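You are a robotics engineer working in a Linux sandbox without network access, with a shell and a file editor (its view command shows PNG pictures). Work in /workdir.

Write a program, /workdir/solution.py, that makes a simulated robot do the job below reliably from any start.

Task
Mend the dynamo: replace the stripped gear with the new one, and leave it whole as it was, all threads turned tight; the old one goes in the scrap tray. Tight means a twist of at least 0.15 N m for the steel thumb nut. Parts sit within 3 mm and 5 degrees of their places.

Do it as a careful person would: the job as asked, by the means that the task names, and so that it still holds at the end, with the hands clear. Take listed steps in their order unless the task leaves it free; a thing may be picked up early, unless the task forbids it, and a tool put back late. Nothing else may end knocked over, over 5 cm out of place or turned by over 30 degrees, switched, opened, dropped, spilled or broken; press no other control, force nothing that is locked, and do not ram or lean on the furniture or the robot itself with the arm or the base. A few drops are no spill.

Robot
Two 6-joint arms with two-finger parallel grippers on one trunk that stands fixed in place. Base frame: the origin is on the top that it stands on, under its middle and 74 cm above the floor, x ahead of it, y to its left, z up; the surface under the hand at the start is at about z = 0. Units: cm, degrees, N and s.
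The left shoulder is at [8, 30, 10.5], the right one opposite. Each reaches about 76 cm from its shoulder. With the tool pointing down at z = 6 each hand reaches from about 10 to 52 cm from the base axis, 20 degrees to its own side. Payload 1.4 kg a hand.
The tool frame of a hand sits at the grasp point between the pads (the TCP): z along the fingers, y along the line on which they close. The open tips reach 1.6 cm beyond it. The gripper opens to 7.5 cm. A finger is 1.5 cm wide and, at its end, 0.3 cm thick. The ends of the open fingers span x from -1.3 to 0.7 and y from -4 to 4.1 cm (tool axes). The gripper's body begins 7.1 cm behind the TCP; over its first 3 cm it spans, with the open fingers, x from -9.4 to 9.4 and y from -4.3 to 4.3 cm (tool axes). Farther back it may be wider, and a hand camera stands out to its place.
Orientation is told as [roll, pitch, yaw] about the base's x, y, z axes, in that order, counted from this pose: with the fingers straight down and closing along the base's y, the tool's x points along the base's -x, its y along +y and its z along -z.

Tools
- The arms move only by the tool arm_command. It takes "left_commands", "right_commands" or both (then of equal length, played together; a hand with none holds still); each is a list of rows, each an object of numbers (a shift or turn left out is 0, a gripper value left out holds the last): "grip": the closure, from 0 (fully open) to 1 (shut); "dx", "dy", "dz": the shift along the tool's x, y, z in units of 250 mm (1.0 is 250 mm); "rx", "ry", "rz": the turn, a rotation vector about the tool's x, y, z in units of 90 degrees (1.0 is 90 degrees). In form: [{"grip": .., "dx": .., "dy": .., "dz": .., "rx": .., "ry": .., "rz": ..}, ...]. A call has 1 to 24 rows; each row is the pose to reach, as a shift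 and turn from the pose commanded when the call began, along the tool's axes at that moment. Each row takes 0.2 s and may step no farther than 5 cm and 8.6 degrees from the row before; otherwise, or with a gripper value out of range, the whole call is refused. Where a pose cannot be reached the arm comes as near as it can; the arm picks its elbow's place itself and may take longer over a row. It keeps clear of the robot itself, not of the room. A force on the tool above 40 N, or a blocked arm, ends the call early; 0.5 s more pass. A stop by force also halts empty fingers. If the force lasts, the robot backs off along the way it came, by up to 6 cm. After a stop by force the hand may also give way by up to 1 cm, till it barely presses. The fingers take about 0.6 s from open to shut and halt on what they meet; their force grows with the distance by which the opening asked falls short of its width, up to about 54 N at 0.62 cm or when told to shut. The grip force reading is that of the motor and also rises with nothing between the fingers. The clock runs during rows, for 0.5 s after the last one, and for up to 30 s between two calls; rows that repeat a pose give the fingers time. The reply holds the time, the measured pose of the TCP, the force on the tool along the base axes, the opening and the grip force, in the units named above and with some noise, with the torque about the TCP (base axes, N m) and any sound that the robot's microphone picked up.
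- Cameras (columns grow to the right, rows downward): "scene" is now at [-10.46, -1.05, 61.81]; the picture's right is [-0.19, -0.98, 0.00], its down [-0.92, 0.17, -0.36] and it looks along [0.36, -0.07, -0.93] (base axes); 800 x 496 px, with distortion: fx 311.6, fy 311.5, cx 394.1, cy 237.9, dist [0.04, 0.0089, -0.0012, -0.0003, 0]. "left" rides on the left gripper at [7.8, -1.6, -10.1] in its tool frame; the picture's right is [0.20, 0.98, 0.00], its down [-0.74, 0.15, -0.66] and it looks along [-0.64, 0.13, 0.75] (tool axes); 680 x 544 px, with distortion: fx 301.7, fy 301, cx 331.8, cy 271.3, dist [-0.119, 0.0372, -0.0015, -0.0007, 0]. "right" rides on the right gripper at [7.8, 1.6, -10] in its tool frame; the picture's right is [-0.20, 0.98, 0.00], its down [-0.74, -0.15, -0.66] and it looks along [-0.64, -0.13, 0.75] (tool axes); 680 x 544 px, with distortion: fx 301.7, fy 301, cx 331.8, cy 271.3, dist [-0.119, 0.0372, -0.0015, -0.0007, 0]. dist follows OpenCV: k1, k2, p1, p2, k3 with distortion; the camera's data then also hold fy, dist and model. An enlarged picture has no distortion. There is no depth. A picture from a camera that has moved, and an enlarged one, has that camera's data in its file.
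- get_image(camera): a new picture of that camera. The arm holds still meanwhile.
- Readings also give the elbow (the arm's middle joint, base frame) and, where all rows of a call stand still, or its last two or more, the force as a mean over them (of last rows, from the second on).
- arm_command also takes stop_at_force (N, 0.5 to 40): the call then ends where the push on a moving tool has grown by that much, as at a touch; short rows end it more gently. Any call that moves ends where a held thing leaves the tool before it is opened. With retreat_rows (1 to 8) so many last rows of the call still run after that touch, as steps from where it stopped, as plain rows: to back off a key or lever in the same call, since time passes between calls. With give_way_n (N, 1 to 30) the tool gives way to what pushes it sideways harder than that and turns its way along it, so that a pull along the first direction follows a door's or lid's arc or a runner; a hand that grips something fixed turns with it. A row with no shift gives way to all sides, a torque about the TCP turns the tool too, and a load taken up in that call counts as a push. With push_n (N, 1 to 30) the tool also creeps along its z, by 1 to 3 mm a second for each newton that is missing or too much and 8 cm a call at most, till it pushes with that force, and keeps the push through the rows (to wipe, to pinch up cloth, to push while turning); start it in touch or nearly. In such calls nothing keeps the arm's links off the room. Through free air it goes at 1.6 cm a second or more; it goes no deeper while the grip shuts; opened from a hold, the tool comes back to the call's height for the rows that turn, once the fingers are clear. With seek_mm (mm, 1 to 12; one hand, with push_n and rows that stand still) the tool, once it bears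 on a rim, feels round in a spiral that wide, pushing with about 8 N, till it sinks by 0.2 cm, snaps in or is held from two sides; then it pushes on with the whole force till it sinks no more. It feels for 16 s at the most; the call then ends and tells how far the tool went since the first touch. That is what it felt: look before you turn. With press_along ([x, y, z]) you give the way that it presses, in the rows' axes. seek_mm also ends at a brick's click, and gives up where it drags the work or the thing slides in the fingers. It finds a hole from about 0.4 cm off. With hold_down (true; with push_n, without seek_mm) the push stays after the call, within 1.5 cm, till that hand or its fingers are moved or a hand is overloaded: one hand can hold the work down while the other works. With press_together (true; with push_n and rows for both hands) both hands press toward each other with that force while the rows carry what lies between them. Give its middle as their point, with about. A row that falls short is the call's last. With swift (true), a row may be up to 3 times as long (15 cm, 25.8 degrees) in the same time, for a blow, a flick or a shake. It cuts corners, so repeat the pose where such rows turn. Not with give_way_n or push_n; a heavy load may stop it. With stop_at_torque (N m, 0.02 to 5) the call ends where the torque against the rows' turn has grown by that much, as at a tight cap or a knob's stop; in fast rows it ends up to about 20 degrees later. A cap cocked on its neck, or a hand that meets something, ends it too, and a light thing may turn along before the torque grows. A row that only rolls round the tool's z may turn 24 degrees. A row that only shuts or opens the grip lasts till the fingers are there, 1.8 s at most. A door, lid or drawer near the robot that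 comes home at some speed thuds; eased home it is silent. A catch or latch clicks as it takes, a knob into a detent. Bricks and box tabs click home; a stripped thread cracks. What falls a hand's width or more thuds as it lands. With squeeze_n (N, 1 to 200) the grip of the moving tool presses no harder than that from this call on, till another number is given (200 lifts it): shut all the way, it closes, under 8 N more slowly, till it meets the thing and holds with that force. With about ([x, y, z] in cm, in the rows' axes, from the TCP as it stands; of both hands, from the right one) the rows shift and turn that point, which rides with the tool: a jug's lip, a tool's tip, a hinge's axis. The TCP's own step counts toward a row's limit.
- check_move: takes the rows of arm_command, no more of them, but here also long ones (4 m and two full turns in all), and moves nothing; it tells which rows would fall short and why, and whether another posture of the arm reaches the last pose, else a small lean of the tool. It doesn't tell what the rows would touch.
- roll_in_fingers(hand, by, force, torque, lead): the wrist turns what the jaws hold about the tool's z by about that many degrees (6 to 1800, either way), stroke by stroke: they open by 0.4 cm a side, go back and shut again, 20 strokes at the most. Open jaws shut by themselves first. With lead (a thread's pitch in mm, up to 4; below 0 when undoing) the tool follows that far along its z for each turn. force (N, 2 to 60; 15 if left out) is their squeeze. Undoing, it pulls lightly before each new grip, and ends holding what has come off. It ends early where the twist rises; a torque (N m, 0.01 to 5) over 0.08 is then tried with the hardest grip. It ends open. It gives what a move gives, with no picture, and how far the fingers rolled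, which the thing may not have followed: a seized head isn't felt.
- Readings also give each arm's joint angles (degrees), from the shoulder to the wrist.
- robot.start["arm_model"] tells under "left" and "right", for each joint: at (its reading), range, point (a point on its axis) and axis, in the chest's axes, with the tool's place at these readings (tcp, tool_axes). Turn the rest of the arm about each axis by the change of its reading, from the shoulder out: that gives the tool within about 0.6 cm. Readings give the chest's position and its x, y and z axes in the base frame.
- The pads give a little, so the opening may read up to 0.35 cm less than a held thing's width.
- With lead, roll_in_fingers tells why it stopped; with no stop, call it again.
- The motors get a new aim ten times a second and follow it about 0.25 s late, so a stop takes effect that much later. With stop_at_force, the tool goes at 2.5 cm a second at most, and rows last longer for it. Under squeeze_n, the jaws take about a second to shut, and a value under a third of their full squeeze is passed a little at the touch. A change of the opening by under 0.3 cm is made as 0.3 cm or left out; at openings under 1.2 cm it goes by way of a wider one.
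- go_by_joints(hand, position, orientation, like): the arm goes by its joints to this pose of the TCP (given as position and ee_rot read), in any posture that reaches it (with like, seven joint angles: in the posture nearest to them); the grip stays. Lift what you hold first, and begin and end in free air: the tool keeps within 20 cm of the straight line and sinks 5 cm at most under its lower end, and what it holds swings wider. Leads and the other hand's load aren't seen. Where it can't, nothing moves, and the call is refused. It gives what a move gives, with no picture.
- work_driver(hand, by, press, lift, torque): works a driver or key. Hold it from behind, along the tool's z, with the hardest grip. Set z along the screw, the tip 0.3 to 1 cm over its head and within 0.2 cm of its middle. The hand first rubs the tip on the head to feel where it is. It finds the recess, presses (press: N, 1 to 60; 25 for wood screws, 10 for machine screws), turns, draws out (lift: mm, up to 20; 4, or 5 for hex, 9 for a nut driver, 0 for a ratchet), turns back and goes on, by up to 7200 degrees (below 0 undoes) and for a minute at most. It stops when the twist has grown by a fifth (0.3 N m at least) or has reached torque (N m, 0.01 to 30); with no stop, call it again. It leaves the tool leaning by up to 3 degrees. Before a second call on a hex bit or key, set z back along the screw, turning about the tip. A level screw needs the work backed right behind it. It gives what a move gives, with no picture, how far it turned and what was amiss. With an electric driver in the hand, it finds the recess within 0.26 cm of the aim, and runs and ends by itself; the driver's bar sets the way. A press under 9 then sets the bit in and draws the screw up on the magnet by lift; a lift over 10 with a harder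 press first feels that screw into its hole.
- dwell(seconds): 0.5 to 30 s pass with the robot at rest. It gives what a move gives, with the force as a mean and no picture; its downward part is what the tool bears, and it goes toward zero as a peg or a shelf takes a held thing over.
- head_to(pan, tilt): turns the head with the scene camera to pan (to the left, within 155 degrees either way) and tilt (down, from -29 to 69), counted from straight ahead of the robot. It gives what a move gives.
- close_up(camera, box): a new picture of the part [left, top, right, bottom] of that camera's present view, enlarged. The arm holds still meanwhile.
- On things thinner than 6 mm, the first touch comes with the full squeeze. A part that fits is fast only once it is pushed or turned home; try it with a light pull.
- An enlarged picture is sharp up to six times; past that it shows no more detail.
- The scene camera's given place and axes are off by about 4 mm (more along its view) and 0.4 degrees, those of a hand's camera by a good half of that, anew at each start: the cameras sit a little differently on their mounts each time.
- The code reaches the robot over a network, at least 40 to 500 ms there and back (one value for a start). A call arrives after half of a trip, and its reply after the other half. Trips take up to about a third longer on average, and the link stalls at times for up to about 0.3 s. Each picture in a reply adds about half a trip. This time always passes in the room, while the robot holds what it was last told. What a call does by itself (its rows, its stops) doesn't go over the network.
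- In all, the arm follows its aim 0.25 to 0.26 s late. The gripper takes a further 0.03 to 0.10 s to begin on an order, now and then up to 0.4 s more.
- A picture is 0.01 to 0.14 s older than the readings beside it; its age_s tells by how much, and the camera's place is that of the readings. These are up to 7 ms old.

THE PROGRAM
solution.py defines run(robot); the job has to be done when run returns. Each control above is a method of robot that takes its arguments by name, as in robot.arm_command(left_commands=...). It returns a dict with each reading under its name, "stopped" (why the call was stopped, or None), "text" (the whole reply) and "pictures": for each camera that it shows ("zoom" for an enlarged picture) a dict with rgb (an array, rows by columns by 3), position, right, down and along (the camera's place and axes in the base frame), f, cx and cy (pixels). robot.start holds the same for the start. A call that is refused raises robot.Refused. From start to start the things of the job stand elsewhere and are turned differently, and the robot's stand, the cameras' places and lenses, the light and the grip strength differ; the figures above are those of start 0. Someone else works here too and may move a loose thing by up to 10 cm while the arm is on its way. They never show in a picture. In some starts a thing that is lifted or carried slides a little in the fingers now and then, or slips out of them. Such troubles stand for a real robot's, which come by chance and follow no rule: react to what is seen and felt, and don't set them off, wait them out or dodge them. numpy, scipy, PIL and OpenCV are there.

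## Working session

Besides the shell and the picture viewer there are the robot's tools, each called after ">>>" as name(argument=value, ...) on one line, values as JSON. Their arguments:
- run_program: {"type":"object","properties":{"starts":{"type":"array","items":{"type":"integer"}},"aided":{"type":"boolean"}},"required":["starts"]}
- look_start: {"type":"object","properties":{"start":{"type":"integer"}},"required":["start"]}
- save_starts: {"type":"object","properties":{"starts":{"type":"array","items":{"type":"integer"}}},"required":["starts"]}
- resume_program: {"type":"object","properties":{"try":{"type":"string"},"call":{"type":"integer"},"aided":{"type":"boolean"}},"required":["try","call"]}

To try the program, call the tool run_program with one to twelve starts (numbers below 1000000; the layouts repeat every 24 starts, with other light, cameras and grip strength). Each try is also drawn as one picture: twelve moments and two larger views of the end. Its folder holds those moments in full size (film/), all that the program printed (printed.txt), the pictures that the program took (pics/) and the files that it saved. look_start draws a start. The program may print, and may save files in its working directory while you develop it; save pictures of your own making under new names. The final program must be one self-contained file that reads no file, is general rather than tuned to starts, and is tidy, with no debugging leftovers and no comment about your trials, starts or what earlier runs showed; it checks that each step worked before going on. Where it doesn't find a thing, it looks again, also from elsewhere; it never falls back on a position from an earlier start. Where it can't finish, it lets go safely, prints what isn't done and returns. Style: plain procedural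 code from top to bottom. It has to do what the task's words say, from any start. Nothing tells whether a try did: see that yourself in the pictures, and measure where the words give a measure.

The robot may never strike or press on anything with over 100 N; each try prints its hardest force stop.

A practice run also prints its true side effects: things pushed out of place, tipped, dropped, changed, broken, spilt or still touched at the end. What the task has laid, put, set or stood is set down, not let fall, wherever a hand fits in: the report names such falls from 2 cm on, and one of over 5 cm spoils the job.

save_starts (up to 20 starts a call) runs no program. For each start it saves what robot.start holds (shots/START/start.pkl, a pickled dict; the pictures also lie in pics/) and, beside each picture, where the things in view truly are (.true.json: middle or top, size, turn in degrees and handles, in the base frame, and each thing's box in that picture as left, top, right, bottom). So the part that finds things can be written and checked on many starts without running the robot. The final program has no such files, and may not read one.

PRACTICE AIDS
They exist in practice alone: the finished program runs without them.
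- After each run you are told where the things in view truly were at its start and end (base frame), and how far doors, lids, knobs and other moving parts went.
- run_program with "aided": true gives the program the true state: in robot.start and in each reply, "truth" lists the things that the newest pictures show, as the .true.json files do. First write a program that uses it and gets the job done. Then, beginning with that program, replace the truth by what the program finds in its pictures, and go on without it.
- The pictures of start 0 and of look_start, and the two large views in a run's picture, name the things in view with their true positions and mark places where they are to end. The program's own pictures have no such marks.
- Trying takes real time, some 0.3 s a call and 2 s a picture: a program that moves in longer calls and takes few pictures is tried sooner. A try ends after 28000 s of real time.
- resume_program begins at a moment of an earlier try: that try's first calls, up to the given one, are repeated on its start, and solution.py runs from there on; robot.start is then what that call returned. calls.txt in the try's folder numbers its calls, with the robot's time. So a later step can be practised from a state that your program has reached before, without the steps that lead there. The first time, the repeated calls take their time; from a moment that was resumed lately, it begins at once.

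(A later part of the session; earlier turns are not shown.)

```bash
cd /workdir; ls; ls dev; wc -l dev/p*.py dev/dev.py dev/full.py solution.py; cat dev/mk.sh; cat dev/full.py; cat dev/dev.py
```

```text
dev
pics
runs
shots
solution.py
start0
dev.py
e1.py
e10.py
e11.py
e12.py
e13.py
e14.py
e15.py
e16.py
e17.py
e18.py
e2.py
e3.py
e4.py
e5.py
e6.py
e7.py
e8.py
e9.py
full.py
kin.py
lg.py
lib0.py
mk.sh
mont.py
names.py
o.py
off.py
old
p1_geom.py
p2_arm.py
p3_find.py
p4_handle.py
p5_job.py
t1.py
t10.py
t11.py
t12.py
t13.py
t14.py
t15.py
t16.py
t17.py
t2.py
t20.py
t3.py
t4.py
t5.py
t6.py
t7.py
t8.py
t9.py
tmp.py
vis0.py
   216 dev/p1_geom.py
   280 dev/p2_arm.py
   280 dev/p3_find.py
   326 dev/p4_handle.py
   337 dev/p5_job.py
    61 dev/dev.py
     3 dev/full.py
  1503 solution.py
  3006 total
#!/bin/bash
cd /workdir/dev; cat p[0-9]_*.py dev.py "$@" > ../solution.py; python3 -c "import ast;ast.parse(open('../solution.py').read())"
def body(robot):
    begin(robot); steps_from(robot)
def run(robot): dev_run(robot,body)


import pickle, copy, time as _time, os
np.set_printoptions(linewidth=200, suppress=True, precision=3)
LOG = []
T0=_time.time()
def trace(*a):
    with open('trace.txt', 'a') as f: print(f"[{len(LOG)+S.get('base',0)} {S['read']['time']:.0f}s w{_time.time()-T0:.0f}]", *a, file=f)
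def checkpoint(name):
    pickle.dump(({k: v for k, v in S.items() if k != 'robot'}, len(LOG) + S.get('base', 0)), open(f'ck_{name}.pkl', 'wb'))
def relens():
    S.setdefault('place', {})
    if 'lens' not in S: S['lens'] = pickle.load(open('/workdir/shots/0/start.pkl', 'rb'))['pictures']
def restore(robot, path):
    d, n = pickle.load(open(path, 'rb')); S.update(d); S['robot'] = robot; S['base'] = n; relens()
def restore_log(robot, d, call):
    L = pickle.load(open(d + '/log.pkl', 'rb')); base = next(e['S'].get('base', 0) for _, _, e in L if e.get('S'))
    snap = [e['S'] for _, _, e in L[:call - base + 1] if e.get('S')][-1]
    S.update(snap); S['robot'] = robot; S['base'] = call; relens()
    S['read'] = [e for _, _, e in L[:call - base + 1] if 'left_position' in e][-1]
def show(h, tag=''):
    r = S['read']; extra = [l for l in r['text'].split('\n') if not l.startswith(('right_', 'left_', 'chest', 'head', 'time', 'left joints', 'right joints', 'stops so far'))]
    T = inv(dynamo()) @ true_pose(h)
    trace(tag, 'at', T[:3, 3].round(2), numbers(T @ DOWN)[3:].round(1), 'F', r[h + '_force'], 'T', r[h + '_torque'], 'w', r[h + '_grip_width'], r[h + '_finger_force'], (r['stopped'] or '')[:70], extra or '')
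def truth(name, r=None):
    return [(t.get('centre'), t.get('yaw'), t.get('tilt'), t.get('foot_top_z')) for t in (r or LOG[-1][2]).get('truth', []) if t['name'] == name]
class Spy:
    def __init__(self, robot): self._r = robot; self.start = robot.start; self.Refused = robot.Refused
    def __getattr__(self, name):
        f = getattr(self._r, name)
        def call(**kw):
            if len(LOG) > 1200 or _time.time() - T0 > 2700: raise RuntimeError('budget')
            r = f(**kw)
            e = {k: v for k, v in r.items() if k != 'pictures'}
            e['pics'] = {c: {k: v for k, v in p.items() if k != 'rgb'} for c, p in r.get('pictures', {}).items()}
            e['S'] = copy.deepcopy({k: v for k, v in S.items() if k not in ('robot','lens')}) if e['pics'] else None
            if e['S']: e['S']['read'] = {k: v for k, v in e['S']['read'].items() if k != 'pictures'}
            LOG.append((name, kw, e))
            return r
        return call
def dev_run(robot, body):
    try: body(Spy(robot))
    finally:
        s = {k: v for k, v in robot.start.items() if k != 'pictures'}
        s['pics'] = {c: {k: v for k, v in p.items() if k != 'rgb'} for c, p in robot.start.get('pictures', {}).items()}; s['S'] = None
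        pickle.dump([('start', {}, s)] + LOG, open('log.pkl', 'wb'))
def zoom_at(h,P,w):
    return enlarged(h,carry(inv(true_pose(h))@dynamo(),P),w)
def odd(hand, control, a):
    r = S['read']; st = r.get('stopped') or ''
    expected = ('changed by as much' in st and 'stop_at_force' in a) or 'torque grew' in st
    extra = [l for l in r['text'].split('\n') if not l.startswith(('right_', 'left_', 'chest', 'head', 'time', 'left joints', 'right joints', 'stops so far', 'stopped'))]
    if (st and not expected) or extra: trace('ODD', hand, true_pose(hand)[:3, 3].round(1), st[:200], [e[:200] for e in extra], 'w', opening(hand), 'F', r[hand + '_force'])
def steps_from(robot, first=0, last=99):
    import traceback
    for i, (text, step) in list(enumerate(STEPS))[first:last]:
        checkpoint(str(i)); trace('=====', i, text)
        try: step()
        except Exception as e:
            trace(traceback.format_exc()[-900:]); trace('FAILED', i, text, e); print('FAILED', i, text, e); return
    trace('ALL DONE'); print('ALL DONE')
```

```bash
cd /workdir/dev; cat p1_geom.py p2_arm.py
```

```text
import cv2
import numpy as np
from scipy.ndimage import map_coordinates
from scipy.spatial.transform import Rotation

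inv = np.linalg.inv
SIDE = {'left': 1.0, 'right': -1.0}
FOOT = {'left': (6.0, 30.0), 'right': (6.0, -30.0)}
DOWN = np.diag([-1.0, 1.0, -1.0, 1.0])
JOINT_LIMITS = np.array([[-148, 148], [-88, 118], [2, 175], [-88, 88], [2, 178], [-118, 118]], float)


# ---------------------------------------------------------------- geometry

def pose(x=0.0, y=0.0, z=0.0, rx=0.0, ry=0.0, rz=0.0):
    """A 4 x 4 pose from a shift and a rotation vector in degrees."""
    T = np.eye(4)
    T[:3, :3] = cv2.Rodrigues(np.radians([rx, ry, rz]))[0]
    T[:3, 3] = x, y, z
    return T


def numbers(T):
    """The inverse of pose()."""
    return np.r_[T[:3, 3], Rotation.from_matrix(T[:3, :3]).as_rotvec(degrees=True)]


def carry(T, points):
    return np.asarray(points, float) @ T[:3, :3].T + T[:3, 3]


def unit(v):
    return v / np.maximum(np.linalg.norm(v, axis=-1, keepdims=True), 1e-9)


def wrap(angle, period=360.0):
    return (angle + period / 2) % period - period / 2


def heading(T):
    return np.degrees(np.arctan2(-T[0, 1], T[1, 1]))


def upright(x, y, z, yaw):
    """The pose of a hand that points straight down."""
    return pose(x, y, z, rz=yaw) @ DOWN


def jacobian(function, x, step=1e-3):
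    at = function(x)
    return at, np.stack([(function(x + d) - at) / step for d in np.eye(len(x)) * step], 1)


def forward(hand, q):
    s = SIDE[hand]
    return (pose(*FOOT[hand], 10.5, rz=-s * q[0]) @ pose(2, ry=q[1]) @ pose(z=26.4, ry=q[2] - 90)
            @ pose(24.5, 0, 6, ry=q[3] - 90) @ pose(z=-7.4, rx=s * (q[4] - 90)) @ pose(rz=s * q[5])
            @ pose(-4.44, 0, -16.6) @ DOWN)


def backward(hand, T):
    """The joint angles that give a pose with the hand pointing roughly down."""
    s = SIDE[hand]
    U = T @ DOWN
    wrist = carry(U, [4.44, 0, 16.6]) - [*FOOT[hand], 10.5]
    swing = np.degrees(np.arctan2(wrist[1], wrist[0]))
    pitch, lean, roll = Rotation.from_matrix((pose(rz=-swing) @ U)[:3, :3]).as_euler('YXZ', degrees=True)
    r = np.hypot(wrist[0], wrist[1]) - 2 + 7.4 * np.sin(np.radians(pitch))
    z = wrist[2] + 7.4 * np.cos(np.radians(pitch))
    upper, fore, span = 26.4, np.hypot(24.5, 6), np.hypot(r, z)
    at_shoulder = np.degrees(np.arccos(np.clip((upper ** 2 + span ** 2 - fore ** 2) / (2 * upper * span), -1, 1)))
    at_elbow = np.degrees(np.arccos(np.clip((upper ** 2 + fore ** 2 - span ** 2) / (2 * upper * fore), -1, 1)))
    shoulder = np.degrees(np.arctan2(r, z)) - at_shoulder
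    elbow = 180 - at_elbow + np.degrees(np.arctan2(6, 24.5))
    return np.array([-s * swing, shoulder, elbow, pitch + 180 - shoulder - elbow, 90 + s * lean, s * roll])


def joint_margin(q):
    return min((q - JOINT_LIMITS[:, 0]).min(), (JOINT_LIMITS[:, 1] - q).min())


# ---------------------------------------------------------------- pictures

def camera_pose(pic):
    u, _, vt = np.linalg.svd(np.array([pic['right'], pic['down'], pic['along']], float).T)
    T = pose(*pic['position'])
    T[:3, :3] = u @ vt
    return T


def project(pic, points):
    depth = np.maximum(points[..., 2], 0.5)
    x, y = points[..., 0] / depth, points[..., 1] / depth
    if pic.get('dist') is not None:
        k1, k2, p1, p2, k3 = pic['dist']
        r2 = np.minimum(x * x + y * y, 3.0)
        k = 1 + r2 * (k1 + r2 * (k2 + r2 * k3))
        x, y = (x * k + 2 * p1 * x * y + p2 * (r2 + 2 * x * x),
                y * k + p1 * (r2 + 2 * y * y) + 2 * p2 * x * y)
    return np.stack([pic['f'] * x + pic['cx'], pic.get('fy', pic['f']) * y + pic['cy']], -1)


def sample(image, pixels):
    if image.ndim == 3:
        return np.stack([sample(image[..., c], pixels) for c in range(image.shape[2])], -1)
    return map_coordinates(image, [pixels[..., 1], pixels[..., 0]], order=1, mode='nearest')


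def within(pic, pixels, margin=6):
    rows, columns = pic['rgb'].shape[:2]
    return ((pixels > margin) & (pixels < [columns - margin, rows - margin])).all(-1)


def prepared(pic):
    """The picture with its colour as floats and with maps of its brightness and blueness."""
    colour = np.asarray(pic['rgb'], np.float32)
    soft = cv2.GaussianBlur(colour, (0, 0), 0.7)
    blue = (soft[..., 2] - soft[..., 0]) / (soft[..., 2] + soft[..., 0] + 20)
    return dict(pic, colour=colour, soft=soft, blue=blue, dark=-np.log(soft.mean(2) + 10), tone=np.log(soft + 25))


def edge_normals(pic, T, points, outward, along):
    """The pixels of outline points and the outward normals there."""
    at = project(pic, carry(T, points))
    tangent = unit(project(pic, carry(T, points + 0.02 * along)) - at)
    normal = np.stack([tangent[:, 1], -tangent[:, 0]], -1)
    sign = np.sign(np.sum(normal * (project(pic, carry(T, points + 0.02 * outward)) - at), -1))
    return at, normal * sign[:, None]


def find_steps(feature, at, normal, reach, inside=-np.inf, outside=np.inf):
    """Along each normal, the place and the size of the largest fall of a map, or change of a colour."""
    k = 6
    t = np.arange(-reach - k / 2, reach + k / 2 + 0.01, 0.5)
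    values = np.atleast_3d(sample(feature, at[:, None] + normal[:, None] * t[:, None]))
    sums = np.cumsum(np.pad(values, ((0, 0), (1, 0), (0, 0))), 1)
    i = np.arange(k, len(t) - k)
    before, after = (sums[:, i] - sums[:, i - k]) / k, (sums[:, i + k + 1] - sums[:, i + 1]) / k
    if feature.ndim == 3:
        fall = np.linalg.norm(before - after, axis=-1)
    else:
        before, after = before[..., 0], after[..., 0]
        fall = (before - after) * (before > np.reshape(inside, (-1, 1))) * (after < np.reshape(outside, (-1, 1)))
    best = (fall * (1 - 0.3 * np.abs(t[i]) / reach)).argmax(1)
    return t[i][best], fall[np.arange(len(at)), best]


def sharpen_steps(pic, at, normal, offset):
    """The same places to a fraction of a pixel, from the colours on both sides."""
    t = np.linspace(-3, 3, 25)
    profile = sample(pic['colour'], at[:, None] + normal[:, None] * (offset[:, None] + t)[..., None])
    inner, outer = profile[:, :4].mean(1), profile[:, -4:].mean(1)
    change = inner - outer
    share = np.einsum('ijk,ik->ij', profile - outer[:, None], change) / (np.sum(change ** 2, 1)[:, None] + 1e-6)
    return offset + (np.clip(share, 0, 1).mean(1) - 0.5) * 6.25


def robust_fit(misfit, x, scale, prior, steps=5):
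    """Least squares that disregards outliers; prior is the inverse covariance of x about zero."""
    for _ in range(steps):
        error, J = jacobian(misfit, x)
        weight = 1 / (1 + (error / scale) ** 2) ** 2 / scale ** 2
        information = J.T @ (J * weight[:, None]) + prior
        x = x - np.linalg.solve(information, J.T @ (weight * error) + prior @ x)
    return x, misfit(x), information


def box_outline(low, high, radius, eye, gap=0.35):
    """Points, outward normals and directions along the outline of a box with rounded edges."""
    low, high = np.array(low, float) + radius, np.array(high, float) - radius
    found = []
    for a in range(3):
        b, c = (a + 1) % 3, (a + 2) % 3
        for sb, sc in ((-1, -1), (-1, 1), (1, -1), (1, 1)):
            corner = np.zeros(3)
            corner[b], corner[c] = (high if sb > 0 else low)[b], (high if sc > 0 else low)[c]
            sight = (eye - corner) * (np.arange(3) != a)
            sine = radius / np.linalg.norm(sight)
            for s in (-1, 1):
                normal = s * np.cross(unit(sight), np.eye(3)[a]) * np.sqrt(1 - sine ** 2) + unit(sight) * sine
                if normal[b] * sb > 0 and normal[c] * sc > 0:
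                    for t in np.linspace(low[a] + 0.1, high[a] - 0.1, max(2, int((high[a] - low[a]) / gap))):
                        found.append([corner + radius * normal + t * np.eye(3)[a], normal, np.eye(3)[a]])
    return np.array(found).transpose(1, 0, 2)


def cogs(count, root, tip, root_angle=1.0, tip_angle=0.0, points=120):
    """The outline of a toothed wheel, with a tooth on its x axis."""
    a = (np.arange(points) + 0.5) * 360 / points
    r = np.interp(np.abs(wrap(a, 360 / count)), [tip_angle, root_angle], [tip, root])
    fine = a[:, None] + [-0.1, 0.1]
    slope = np.diff(np.interp(np.abs(wrap(fine, 360 / count)), [tip_angle, root_angle], [tip, root]))[:, 0] / np.radians(0.2)
    radial = np.stack([np.cos(np.radians(a)), np.sin(np.radians(a))], 1)
    return radial * r[:, None], unit(radial * r[:, None] - radial[:, ::-1] * [-1, 1] * slope[:, None])


def circle(radius, x=0.0, points=40):
    places, outward = cogs(1, radius, radius, points=points)
    return places + [x, 0], outward


def line(start, end, points):
    return np.linspace(start, end, points), np.tile(unit(np.subtract(end, start))[::-1] * [1, -1], (points, 1))


def shape(*walls):
    """Upright walls, each an outline with its lower and upper level, as rows of x, y, normal, low and high."""
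    return np.vstack([np.c_[places, outward, np.tile([low, high], (len(places), 1))] for (places, outward), low, high in walls])


def wall_outline(walls, eye):
    """Points, outward normals and directions along the outline of such walls."""
    facing = np.sum(walls[:, 2:4] * (eye[:2] - walls[:, :2]), 1) > 0
    zero = np.zeros(len(walls))
    return (np.c_[walls[:, :2], np.where(facing, walls[:, 4], walls[:, 5])], np.c_[walls[:, 2:4], zero],
            np.c_[-walls[:, 3], walls[:, 2], zero])


# ---------------------------------------------------------------- what is known of the robot and the room

# The ends of straight stretches of the left hand's open fingers' outline, in the tool frame.
FINGER_EDGES = np.array([
    [0.580, -4.483, -1.268, 0.578, -4.071, 1.006], [0.582, -5.705, -4.180, 0.594, -4.752, -1.917],
    [-0.997, -3.682, 0.841, -2.777, -3.774, -0.808], [0.656, 4.077, 1.073, 0.664, 4.482, -1.248],
    [0.677, 4.728, -1.885, 0.684, 5.684, -4.192], [-2.644, 3.830, -0.893, -0.967, 3.761, 0.926],
    [-0.334, 3.755, 1.435, 0.452, 3.791, 1.523]]).reshape(-1, 2, 3)
FINGER_HULL = np.array([[x, y, z] for z, xs, ys in ((1.65, (-0.7, 0.8), (0, 0.5)), (-4.4, (-6.6, 0.8), (0, 2.9)),
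                                                    (-7.5, (-9.4, -1), (0, 3.2))) for x in xs for y in ys])
BODY_HULL = np.array([[x, y, z] for x in (-9.4, -1.4) for y in (-5.2, 5.2) for z in (-5.4, -9)])
TIP = 1.55
CASE_LOW, CASE_HIGH = (-12.25, -5.5, 0.0), (12.25, 5.5, 3.8)

# The state of the filter: for each arm six lasting joint errors, six passing ones (play) and a
# height error; then the dynamo's x, y and heading.
ARM_SLOT = {'left': 0, 'right': 13}
LASTING = np.array([0.7, 0.7, 1.0, 2.0, 2.0, 3.5])
PASSING = np.array([0.16, 0.07, 0.07, 0.12, 0.12, 0.15])
S = {}


class Trouble(Exception):
    """A step that did not work and could not be made good."""


class Slipped(Exception):
    """What a hand held has left it."""


def begin(robot):
    spread = np.r_[LASTING, PASSING, 0.4]
    S.update(robot=robot, read=robot.start, state=np.zeros(29), cover=np.diag(np.r_[spread, spread, 0.5, 0.5, 1.0] ** 2),
             mount={}, lens=robot.start['pictures'], place={}, held=dict.fromkeys(SIDE), heard='')
    for hand in SIDE:
        S['mount'][hand] = inv(read_pose(hand)) @ camera_pose(robot.start['pictures'][hand])


def read_pose(hand):
    T = pose(*S['read'][hand + '_position'])
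    T[:3, :3] = Rotation.from_euler('xyz', S['read'][hand + '_ee_rot'], degrees=True).as_matrix()
    return T @ DOWN


def opening(hand):
    return S['read'][hand + '_grip_width']


def true_pose(hand, state=None):
    """Where the hand truly is, given its readings and its joints' errors."""
    e = (S['state'] if state is None else state)[ARM_SLOT[hand]:][:13]
    q = backward(hand, read_pose(hand))
    return pose(z=e[12]) @ forward(hand, q + e[:6] + e[6:12])


def joints_for(hand, T):
    """The joint readings at which the hand truly has this pose."""
    e = S['state'][ARM_SLOT[hand]:][:13]
    return backward(hand, pose(z=-e[12]) @ T) - e[:6] - e[6:12]


def winding(hand, T):
    """A pose's heading as the joints make it up, which does not wrap round."""
    q = joints_for(hand, T)
    return SIDE[hand] * (q[5] - q[0])


def dynamo(state=None):
    x, y, yaw = (S['state'] if state is None else state)[26:]
    return pose(x, y, rz=yaw)


def loosen_dynamo(shift, turn):
    S['cover'][26:, 26:] += np.diag([shift, shift, turn]) ** 2


def note_motion(hand, before):
    """Let the filter forget the joints' play, by as much as the arm has moved."""
    moved = np.abs(backward(hand, read_pose(hand)) - backward(hand, before)).max()
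    keep = np.exp(-0.1 - moved / 10)
    slot = np.arange(6) + ARM_SLOT[hand] + 6
    scale = np.ones(29)
    scale[slot] = keep
    S['state'] *= scale
    S['cover'] *= np.outer(scale, scale)
    S['cover'][slot, slot] += PASSING ** 2 * (1 - keep ** 2)
    S['cover'][slot - 6, slot - 6] += 0.0002 * moved


# ---------------------------------------------------------------- moving

def act(hand, control, /, **arguments):
    before = read_pose(hand)
    S['read'] = getattr(S['robot'], control)(**arguments)
    S['heard'] += str(S['read'].get('heard') or '')
    note_motion(hand, before)
    odd(hand, control, arguments)
    name = S['held'][hand]
    if name and opening(hand) < PARTS[name]['width'] - 0.6:
        lose(hand)
    return S['read']


def lose(hand):
    """Note that the held part has fallen, and about where."""
    name, here = S['held'][hand], true_pose(hand)
    S['held'][hand] = None
    S['place'][hand, name] = pose(*here[:2, 3], rz=heading(here))
    raise Slipped(f'the {name} has slipped out of the {hand} hand')


def rows_of(steps, **more):
    return [dict(zip(('dx', 'dy', 'dz', 'rx', 'ry', 'rz'), map(float, numbers(step) / [25, 25, 25, 90, 90, 90])), **more)
            for step in steps]


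def send(hand, steps, grip=None, **options):
    """Play poses that are given in the frame of the tool as it is now."""
    rows = rows_of(steps) if grip is None else rows_of(steps, grip=float(grip))
    return act(hand, 'arm_command', **{hand + '_commands': rows}, **options)


def from_foot(hand, place):
    """The distance and the bearing of a place from an arm's foot."""
    x, y = place[:2] - FOOT[hand]
    return np.hypot(x, y), np.degrees(np.arctan2(y, x))


def way_round(hand, start, goal):
    """Poses on an arc about the arm's foot, where the straight way would pass too near to it."""
    (r0, a0), (r1, a1) = from_foot(hand, start[:3, 3]), from_foot(hand, goal[:3, 3])
    nearest = min(from_foot(hand, place)[0] for place in np.linspace(start[:3, 3], goal[:3, 3], 21))
    if nearest > min(15.5, r0 - 1, r1 - 1):
        return []
    ends = [a0, wrap(heading(start) - a0)], [a1, wrap(heading(goal) - a1)]
    return [pose(*FOOT[hand], rz=bearing) @ upright(18, 0, goal[2, 3], roll)
            for bearing, roll in np.linspace(*ends, int(abs(a1 - a0) // 55) + 3)[1:-1]]


def reachable(hand, goal):
    """Whether the hand can come down to this pose from above."""
    q = joints_for(hand, goal)
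    if joint_margin(q) < 0 or abs(q[5]) > 108:
        return False
    above = pose(z=11 - goal[2, 3]) @ goal
    way = way_round(hand, true_pose(hand), above) + [above, goal]
    rows = rows_of([inv(read_pose(hand)) @ forward(hand, joints_for(hand, T)) for T in way])
    verdict = S['robot'].check_move(**{hand + '_commands': rows})['text']
    return str(len(rows)) not in verdict.split('(')[0]


def move(hand, goal, pace=2.5, spin=7.5, rest=0, pivot=(0, 0, 0), **options):
    """Go to a true pose, a pivot in the tool frame on a straight line; tell whether the move ran to its end."""
    for _ in range(4):
        here, origin = true_pose(hand), inv(read_pose(hand))
        shift = carry(goal, pivot) - carry(here, pivot)
        turn = winding(hand, goal) - winding(hand, here)
        lean = numbers(inv(here) @ pose(rz=-turn) @ goal)[3:]
        count = int(max(1, np.ceil(np.linalg.norm(shift) / pace), np.ceil((abs(turn) + np.linalg.norm(lean)) / spin)))
        steps = []
        for f in np.arange(1, min(count, 24 - rest) + 1) / count:
            T = pose(rz=turn * f) @ here @ pose(0, 0, 0, *lean * f)
            T[:3, 3] = carry(here, pivot) + shift * f - T[:3, :3] @ pivot
            q = np.clip(joints_for(hand, T), JOINT_LIMITS[:, 0] + 0.5, JOINT_LIMITS[:, 1] - 0.5)
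            steps.append(origin @ forward(hand, q))
        reply = send(hand, steps + steps[-1:] * rest, **options)
        if reply['stopped'] or 'out of reach' in reply['text']:
            return False
        if len(steps) == count:
            return True
    return False


def set_opening(hand, width):
    send(hand, [np.eye(4)], grip=1 - width / 7.5, squeeze_n=200)


def shut(hand, force):
    send(hand, [np.eye(4)] * 3, grip=1, squeeze_n=force)
    return opening(hand)


# ---------------------------------------------------------------- looking

def picture(camera):
    pic = prepared(S['robot'].get_image(camera=camera)['pictures'][camera])
    if camera in SIDE:
        pic['hidden'] = gripper_mask(camera, pic)
    return pic


def gripper_mask(hand, pic):
    mask = np.zeros(pic['rgb'].shape[:2], np.uint8)
    finger = FINGER_HULL + [0, opening(hand) / 2, 0]
    for hull in (finger, finger * [1, -1, 1], BODY_HULL):
        cv2.fillConvexPoly(mask, cv2.convexHull(project(pic, carry(inv(S['mount'][hand]), hull)).astype(np.int32)), 1)
    return mask.astype(np.float32)


def enlarged(hand, point, width):
    """A close-up of a point that is given in the tool frame, about so many centimetres wide."""
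    lens = S['lens'][hand]
    rows, columns = lens['rgb'].shape[:2]
    point = carry(inv(S['mount'][hand]), point)
    size = np.clip(width * lens['f'] / point[2], columns / 6, columns) * np.array([1, rows / columns])
    corner = np.clip(project(lens, point) - size / 2, 0, [columns, rows] - size)
    box = [int(round(v)) for v in np.r_[corner, corner + size]]
    return prepared(S['robot'].close_up(camera=hand, box=box)['pictures']['zoom'])


def hand_camera(hand, state=None):
    return true_pose(hand, state) @ S['mount'][hand]


def fit_mount(hand, pic):
    """Find where the camera sits on the hand from the outline of the open fingers."""
    edges = FINGER_EDGES * [1, SIDE[hand], 1]
    t = np.linspace(0, 1, 20)[:, None]
    points = (edges[:, :1] * (1 - t) + edges[:, 1:] * t).reshape(-1, 3)
    along = np.repeat(unit(edges[:, 1] - edges[:, 0]), 20, 0)

    def pixels(x, points):
        return project(pic, carry(inv(pose(*x) @ S['mount'][hand]), points))

    x = np.zeros(3)
    for reach in (20, 10, 5, 2, 2):
        at = pixels(x, points)
        normal = SIDE[hand] * unit(pixels(x, points + 0.02 * along) - at)[:, ::-1] * [1, -1]
        offset, fall = find_steps(pic['dark'], at, normal, reach, inside=-4.6)
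        seen = at + normal * (sharpen_steps(pic, at, normal, offset) if reach < 5 else offset)[:, None]
        x, error, _ = robust_fit(lambda x: np.sum((pixels(x, points) - seen) * normal, 1)[fall > 0.25],
                                 x, max(reach / 3, 0.5), np.eye(3) / 0.5 ** 2)
    S['mount'][hand] = pose(*x) @ S['mount'][hand]
    return np.sum(np.abs(error) < 0.7) > 100


def fit_case(pic, guess, prior, reaches):
    """Fit the case's outline, starting from a guess of its pose in the camera's frame."""
    x = np.zeros(6)
    for reach in reaches:
        T = pose(*x) @ guess
        points, outward, along = box_outline(CASE_LOW, CASE_HIGH, 0.25, inv(T)[:3, 3])
        at, normal = edge_normals(pic, T, points, outward, along)
        top = (points[:, 2] > 3) & (along[:, 2] == 0)
        offset, fall = find_steps(pic['blue'], at, normal, reach, np.where(top, 0.12, -0.15), np.where(top, 0.05, -0.12))
        seen = at + normal * (sharpen_steps(pic, at, normal, offset) if reach < 5 else offset)[:, None]
        use = within(pic, seen) & (fall > np.where(top, 0.2, 0.1)) & (carry(T, points)[:, 2] > 2)
        weight = np.where(top, 1, 0.2)
        x, error, information = robust_fit(
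            lambda x: (weight * np.sum((project(pic, carry(pose(*x) @ guess, points)) - seen) * normal, 1))[use],
            x, reach / 3 if reach > 3 else 0.4, prior)
    return x, information, int(np.sum((np.abs(error) < 0.6) * np.where(top[use], 1, 0.5)))


def prior_about(T, spread):
    """The inverse covariance of a step pose(*x) @ T, from the spreads along and about T's own axes."""
    J = jacobian(lambda x: numbers(T @ pose(*x) @ inv(T)), np.zeros(6))[1]
    return inv(J @ np.diag(spread) ** 2 @ J.T)


def sight_case(hand, pic, most_surprise=4.0):
    """Correct the filter by the case's outline in a hand's picture; tell whether that was found."""
    def case_in_camera(state):
        return inv(hand_camera(hand, state)) @ dynamo(state)

    guess = case_in_camera(S['state'])
    J = jacobian(lambda state: numbers(case_in_camera(state) @ inv(guess)), S['state'])[1]
    spread = J @ S['cover'] @ J.T + np.eye(6) * 1e-6
    blur = 300 * np.radians(np.sqrt(np.trace(spread[3:, 3:]))) + 15 * np.sqrt(np.trace(spread[:3, :3]))
    x, information, count = fit_case(pic, guess, inv(spread), [r for r in (40, 25, 15, 8) if r < 5 * blur] + [4, 3, 3])
    surprise = np.sqrt(x @ inv(spread) @ x)
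    if surprise > 3.5 or count < 60: trace('case', hand, count, 'surprise', round(surprise, 1), x.round(2))
    if count < 42 or surprise > most_surprise:
        return False
    gain = S['cover'] @ J.T @ inv(spread)
    S['state'] = S['state'] + gain @ x
    S['cover'] = S['cover'] - gain @ (spread - inv(information)) @ gain.T
    return True
```

```bash
cd /workdir/dev; cat p3_find.py
```

```text
# ---------------------------------------------------------------- finding things

def plan_view(pic, camera, z, low, high, step):
    """The picture as seen from above on the level z: its grid of places, their colours and which are in view."""
    grid = np.stack(np.meshgrid(np.arange(low[0], high[0], step), np.arange(low[1], high[1], step), [z], indexing='ij'), -1)[:, :, 0]
    local = carry(inv(camera), grid)
    pixels = project(pic, local)
    seen = within(pic, pixels, 2) & (local[..., 2] > 0.55 * np.linalg.norm(local, axis=-1))
    if 'hidden' in pic:
        seen &= sample(pic['hidden'], pixels) < 0.5
    return grid, sample(pic['soft'], pixels), seen


def contrast(a, b):
    return (a - b) / (a + b + 20)


def is_blue(colour):
    return contrast(colour[..., 2], colour[..., 0]) > 0.14


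def is_red(colour):
    return (contrast(colour[..., 0], colour[..., 1]) > 0.27) & (contrast(colour[..., 1], colour[..., 2]) < 0.15)


def is_yellow(colour):
    return (contrast(colour[..., 1], colour[..., 2]) > 0.32) & (contrast(colour[..., 0], colour[..., 1]) < 0.2)


def is_plain(colour):
    """Neither wood nor any strong colour."""
    warmth = contrast(colour[..., 0], colour[..., 2])
    strength = contrast(colour.max(-1), colour.min(-1))
    wood = warmth[(warmth > 0.07) & (strength < 0.36)]
    return (warmth < 0.5 * (np.median(wood) if wood.size > 100 else 0.15)) & (strength < 0.17)


def is_bare(colour):
    """Of the table's own colour."""
    hue = np.stack([contrast(colour[..., 0], colour[..., 2]), contrast(colour[..., 0], colour[..., 1])], -1)
    wood = hue[(hue[..., 0] > 0.07) & (hue[..., 0] < 0.36)]
    usual = np.median(wood, 0) if len(wood) else np.ones(2)
    return (hue[..., 0] > 0.5 * usual[0]) & (hue[..., 0] < usual[0] + 0.17) & (np.abs(hue[..., 1] - usual[1]) < 0.06)


def best_places(grid, values, size, pattern, yaws, count=1, bias=0.0):
    """The poses at which a pattern of weights fits a plan view best, each with its score."""
    step = grid[1, 0, 0] - grid[0, 0, 0]
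    u, v = np.meshgrid(*[np.arange(-round(size / step), round(size / step) + 1) * step] * 2, indexing='ij')
    scores = np.array([cv2.filter2D(values.astype(np.float32), -1, pattern(c * u + s * v, c * v - s * u).astype(np.float32),
                                    borderType=cv2.BORDER_CONSTANT)
                       for c, s in zip(np.cos(np.radians(yaws)), np.sin(np.radians(yaws)))])
    best, found = scores.max(0) + bias, []
    for _ in range(count):
        i = np.unravel_index(best.argmax(), best.shape)
        found.append((best[i], pose(*grid[i][:2], rz=yaws[scores[(slice(None),) + i].argmax()])))
        best[np.linalg.norm(grid - grid[i], axis=-1) < 2] = -1
    return found


def share(mask):
    return mask / mask.sum()


def case_pattern(u, v):
    beyond = np.maximum(np.abs(u) - 12.25, np.abs(v) - 5.5)
    return share((beyond < 0) & (beyond > -1.5)) - 0.7 * share((beyond > 0.3) & (beyond < 2.5))


def spot_dynamo(pic, camera):
    """The dynamo's x, y and heading from anywhere in a picture, or None."""
    grid, colour, seen = plan_view(pic, camera, CASE_HIGH[2], (-5, -30), (45, 40), 0.2)
    score, rough = best_places(grid, is_blue(colour) & seen, 17, case_pattern, np.arange(-180, 0, 2))[0]
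    if score < 0.35:
        return None
    guess = inv(camera) @ rough
    x, _, count = fit_case(pic, guess, prior_about(guess, [1.5, 1.5, 0.1, 0.1, 0.1, 4]), (20, 10, 6, 3, 3))
    found = camera @ pose(*x) @ guess
    return np.r_[found[:2, 3], heading(found)] if count > 40 else None


def place_dynamo(found):
    S['state'][26:] = found
    S['cover'][26:], S['cover'][:, 26:] = 0, 0
    loosen_dynamo(0.7, 1.0)


def find_dynamo(pic):
    """Find the dynamo with the scene camera, turning the head where this picture does not show it."""
    for pan, tilt in ((0, 69), (30, 65), (-30, 65), (0, 50), (0, 69)):
        found = spot_dynamo(pic, camera_pose(pic))
        trace('SCENE', found)
        if found is not None:
            return place_dynamo(found)
        S['read'] = S['robot'].head_to(pan=pan, tilt=tilt)
        pic = picture('scene')
    raise Trouble('the dynamo is not to be found')


def look(hand):
    """Take a picture with the hand's camera and bring what is known of the dynamo's place up to date."""
    pic = picture(hand)
    if sight_case(hand, pic):
        return pic
    for shift, turn in ((0.3, 1.5), (1.5, 6.0)):
        loosen_dynamo(shift, turn)
        if sight_case(hand, pic, 8.0):
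            return pic
    found = spot_dynamo(pic, hand_camera(hand))
    trace('RESPOT', found)
    if found is not None:
        place_dynamo(found)
        if sight_case(hand, pic, 8.0):
            return pic
    find_dynamo(picture('scene'))
    return pic


def case_raised(hand, u):
    """How far the case stands above its place on the table at u; infinite where it is not seen."""
    pic = picture(hand)
    guess = inv(hand_camera(hand)) @ dynamo()
    x, _, count = fit_case(pic, guess, prior_about(guess @ pose(-u), [0.1, 0.1, 0.15, 0.5, 2.0, 0.5]), (25, 15, 8, 4, 3))
    trace('raised', count, carry(inv(guess) @ pose(*x) @ guess, [u, 0, 0]).round(2))
    return carry(inv(guess) @ pose(*x) @ guess, [u, 0, 0])[2] if count > 30 else np.inf


def disc_pattern(radius, rim):
    return lambda u, v: share(np.hypot(u, v) < radius) - share(np.abs(np.hypot(u, v) - radius - rim) < rim / 2)


OUTLINES = {
    'nut': shape((circle(1.205, points=80), 1.45, 1.45), (circle(0.335), 1.45, 1.45)),
    'knob': shape((cogs(12, 2.2, 2.345, 10, 2, 144), 1.12, 2.17)),
    'new gear': shape((cogs(20, 1.77, 2.19, 6.2, 1.8, 240), 0, 0.6), (circle(0.325), 1.8, 1.8)),
    'bar': shape((line((-11, -1.6), (11, -1.6), 60), 0.5, 0.5), (line((11, 1.6), (-11, 1.6), 60), 0.5, 0.5),
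                 (line((11.5, -1.4), (11.5, 1.4), 12), 0.5, 0.5), (line((-11.5, 1.4), (-11.5, -1.4), 12), 0.5, 0.5),
                 (circle(0.68, -3.5, 30), 0.5, 0.5), (circle(0.35, -10, 10), 0.5, 0.5), (circle(0.35, 10, 10), 0.5, 0.5))}


def edge_strength(pic, walls, T, shifts):
    """How much of an outline lies on edges of the picture, for a pose moved by each of many shifts along its own axes."""
    points, outward, along = wall_outline(walls, inv(T)[:3, 3])
    normal = edge_normals(pic, T, points, outward, along)[1]
    at = project(pic, carry(T, points + shifts[:, None]))
    span = normal * max(1.5, 0.045 * pic['f'] / T[2, 3])
    change = np.linalg.norm(sample(pic['tone'], at + span) - sample(pic['tone'], at - span), axis=-1)
    return (np.minimum(change, 0.6) * within(pic, at)).mean(1)


def fit_outline(pic, name, guess, spread, shifts, turns=(0,)):
    """A thing's pose in the camera's frame, searched about a guess, and the share of its outline that fits."""
    walls = OUTLINES[name]
    shifts = np.stack(np.meshgrid(*shifts), -1).reshape(-1, 3)
    scores = [edge_strength(pic, walls, guess @ pose(rz=turn), carry(pose(rz=-turn), shifts)) for turn in turns]
    i, j = np.unravel_index(np.argmax(scores), np.shape(scores))
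    guess = guess @ pose(rz=turns[i])
    x = numbers(guess @ pose(*carry(pose(rz=-turns[i]), shifts[j])) @ inv(guess))
    prior = prior_about(guess @ pose(rz=-turns[i]), spread)
    for reach in np.maximum(np.array([0.12, 0.06, 0.04]) * pic['f'] / guess[2, 3], 2.5):
        T = pose(*x) @ guess
        points, outward, along = wall_outline(walls, inv(T)[:3, 3])
        at, normal = edge_normals(pic, T, points, outward, along)
        offset, fall = find_steps(pic['tone'], at, normal, reach)
        seen = at + normal * sharpen_steps(pic, at, normal, offset)[:, None]
        use = within(pic, seen) & (fall > 0.1)
        x, error, _ = robust_fit(lambda x: np.sum((project(pic, carry(pose(*x) @ guess, points)) - seen) * normal, 1)[use],
                                 x, reach / 3, prior)
    if 'DBG' in globals(): DBG.update(at=project(pic, carry(pose(*x) @ guess, points)), good=seen[use][np.abs(error) < reach / 2], bad=seen[use][np.abs(error) >= reach / 2])
    return pose(*x) @ guess, np.sum(np.abs(error) < reach / 2) / max(within(pic, at).sum(), 1)


def bar_pattern(u, v):
    beyond = np.maximum(np.abs(u) - 11.5, np.abs(v) - 1.6)
    return share(beyond < 0) - share((beyond > 0.4) & (beyond < 1.4))


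# For each loose part: the level of its widest face and of the fingertips above its foot, its width in the grip,
# the grip's force, the angle after which it looks the same, and its pattern in a plan view.
PARTS = {
    'knob': dict(level=1.7, tips=0.65, width=4.42, force=40, period=30, size=4.5, pattern=disc_pattern(2.1, 1.3)),
    'nut': dict(level=1.45, tips=0.4, width=2.44, force=25, period=0, size=2.5, pattern=disc_pattern(1.1, 0.7)),
    'bar': dict(level=0.5, tips=-0.05, width=3.15, force=45, period=180, size=13.5, pattern=bar_pattern),
    'new gear': dict(level=0.6, tips=0.85, width=1.75, force=30, period=18, size=4, pattern=disc_pattern(1.9, 1.0)),
    'old gear': dict(level=0.6, tips=0.85, width=1.75, force=30, period=18, size=4, pattern=disc_pattern(1.8, 1.0))}
OUTLINES['old gear'] = OUTLINES['new gear']
NEAR = np.arange(-0.42, 0.43, 0.06)


def turns_of(name):
    period = PARTS[name]['period']
    return np.arange(-period / 2, period / 2, 3) if 0 < period < 90 else (0,)


def on_case(point):
    u, v, _ = carry(inv(dynamo()), point)
    return abs(u) < CASE_HIGH[0] and abs(v) < CASE_HIGH[1]


def spot(hand, pic, name, near, radius):
    """The pose of a part that lies within a radius of a place, from a hand's picture, or None."""
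    part, camera, rough = PARTS[name], hand_camera(hand), [(0.6, near)]
    near, yaw = near[:3, 3], heading(near)
    for floor in (0.3 if 'gear' in name else 0.0, CASE_HIGH[2]):
        reach = radius + part['size']
        grid, colour, seen = plan_view(pic, camera, floor + part['level'], near[:2] - reach, near[:2] + reach, max(0.1, reach / 130))
        mask = (is_yellow if name == 'new gear' else is_plain)(colour) & seen
        for score, T in best_places(grid, mask, part['size'], part['pattern'], np.arange(0, 180, 2) if name == 'bar' else [0], 5):
            away = np.linalg.norm(T[:2, 3] - near[:2])
            if score > 0.3 and away < radius and on_case(T[:3, 3]) == (floor > 1):
                turn = yaw + wrap(heading(T) - yaw, 180) if name == 'bar' else yaw
                rough.append((score - 0.02 * away, pose(*T[:2, 3], floor, rz=turn)))
    for score, T in sorted(rough, key=lambda r: -r[0]):
        found, fit = fit_outline(pic, name, inv(camera) @ T, (0.4, 0.4, 0.02, 0.2, 0.2, 4), (NEAR, NEAR, [0]), turns_of(name))
        trace('spot', name, round(score, 2), round(fit, 2), numbers(T).round(2), numbers(camera @ found).round(2))
        if fit > (0.45 if name == 'old gear' else 0.55):
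            return camera @ found
    return None


def spot_closely(hand, name, near):
    """The same from a close-up, for a part that is close below the hand."""
    if name == 'bar':
        pic = picture(hand)
    else:
        pic = enlarged(hand, carry(inv(true_pose(hand)) @ near, [0, 0, PARTS[name]['level']]), 2 * PARTS[name]['size'])
    camera = hand_camera(hand)
    found, fit = fit_outline(pic, name, inv(camera) @ near, (0.4, 0.4, 0.2, 1, 1, 2), (NEAR * 1.5, NEAR * 1.5, [-0.2, 0, 0.2]), turns_of(name))
    trace('closely', name, round(fit, 2), numbers(camera @ found).round(2))
    return camera @ found if fit > 0.5 else None


def spot_tray(pic, camera):
    """The middle of the red tray, or None."""
    grid, colour, seen = plan_view(pic, camera, 1.2, (0, -45), (45, 15), 0.3)
    score, found = best_places(grid, is_red(colour) & seen, 11, disc_pattern(5.5, 2.5), [0])[0]
    trace('tray', round(score, 2), found[:2, 3])
    return found[:2, 3] if score > 0.42 else None


def tooth_phase(pic, camera, middle, radius, count, values):
    """The angle at which a wheel has a tooth, from a ring of its picture through the teeth."""
    places = circle(radius, points=count * 12)[0]
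    ring = sample(values, project(pic, carry(inv(camera), np.c_[places, np.zeros(len(places))] + middle)))
    wave = np.mean(ring * np.exp(1j * count * np.arctan2(places[:, 1], places[:, 0])))
    return np.degrees(np.angle(wave)) / count, abs(wave)


def in_hand(hand, name, expected=None):
    """The pose of the held part in the tool frame, or None where it is not seen there."""
    if expected is None:
        expected = DOWN @ pose(z=-TIP - PARTS[name]['tips'])
    along, up = np.arange(-0.7, 0.71, 0.05), np.arange(-0.45, 0.46, 0.15)
    if name == 'bar':
        pic = picture(hand)
        camera = S['mount'][hand]
        found, fit = fit_outline(pic, name, inv(camera) @ expected, (0.5, 0.15, 0.3, 0.5, 3, 0.7), (along, [-0.1, 0, 0.1], up))
        expected, spread, shifts, turns = camera @ found, (0.5, 0.02, 0.04, 0.2, 0.2, 0.1), (along / 2, [0], [0]), (0,)
        pic = enlarged(hand, carry(expected, [-2.5, 0, 0.5]), 7)
    else:
        fit, spread, shifts, turns = 1, (0.4, 0.15, 0.3, 0.5, 2, 4), (along, [-0.1, 0, 0.1], up), turns_of(name)
        pic = enlarged(hand, carry(expected, [0, 0, PARTS[name]['level']]), 4.6 if name == 'nut' else 7)
    camera = S['mount'][hand]
    found, close_fit = fit_outline(pic, name, inv(camera) @ expected, spread, shifts, turns)
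    trace('in hand', name, round(fit, 2), round(close_fit, 2), numbers(DOWN @ camera @ found @ pose(z=TIP + PARTS[name]['tips'])).round(2))
    return camera @ found if min(fit, close_fit) > 0.45 else None


def level_on_axis(hand, name, home):
    """The level of a part's foot where it is on its stud, pin or shaft, or None where it is not there."""
    pic = picture(hand) if name == 'bar' else enlarged(
        hand, carry(inv(true_pose(hand)) @ dynamo() @ home, [0, 0, PARTS[name]['level']]), 2.4 * PARTS[name]['size'])
    case = inv(hand_camera(hand)) @ dynamo()
    found, fit = fit_outline(pic, name, case @ home, (0.03, 0.03, 0.5, 0.3, 0.3, 0.3 if name == 'bar' else 4),
                             ([0], [0], np.arange(-0.3, 1.0, 0.05)), turns_of(name))
    x, y, z = (inv(home) @ inv(case) @ found)[:3, 3]
    trace('on axis', name, round(fit, 2), numbers(inv(home) @ inv(case) @ found).round(2))
    return home[2, 3] + z if fit > 0.5 and np.hypot(x, y) < 0.25 else None
```

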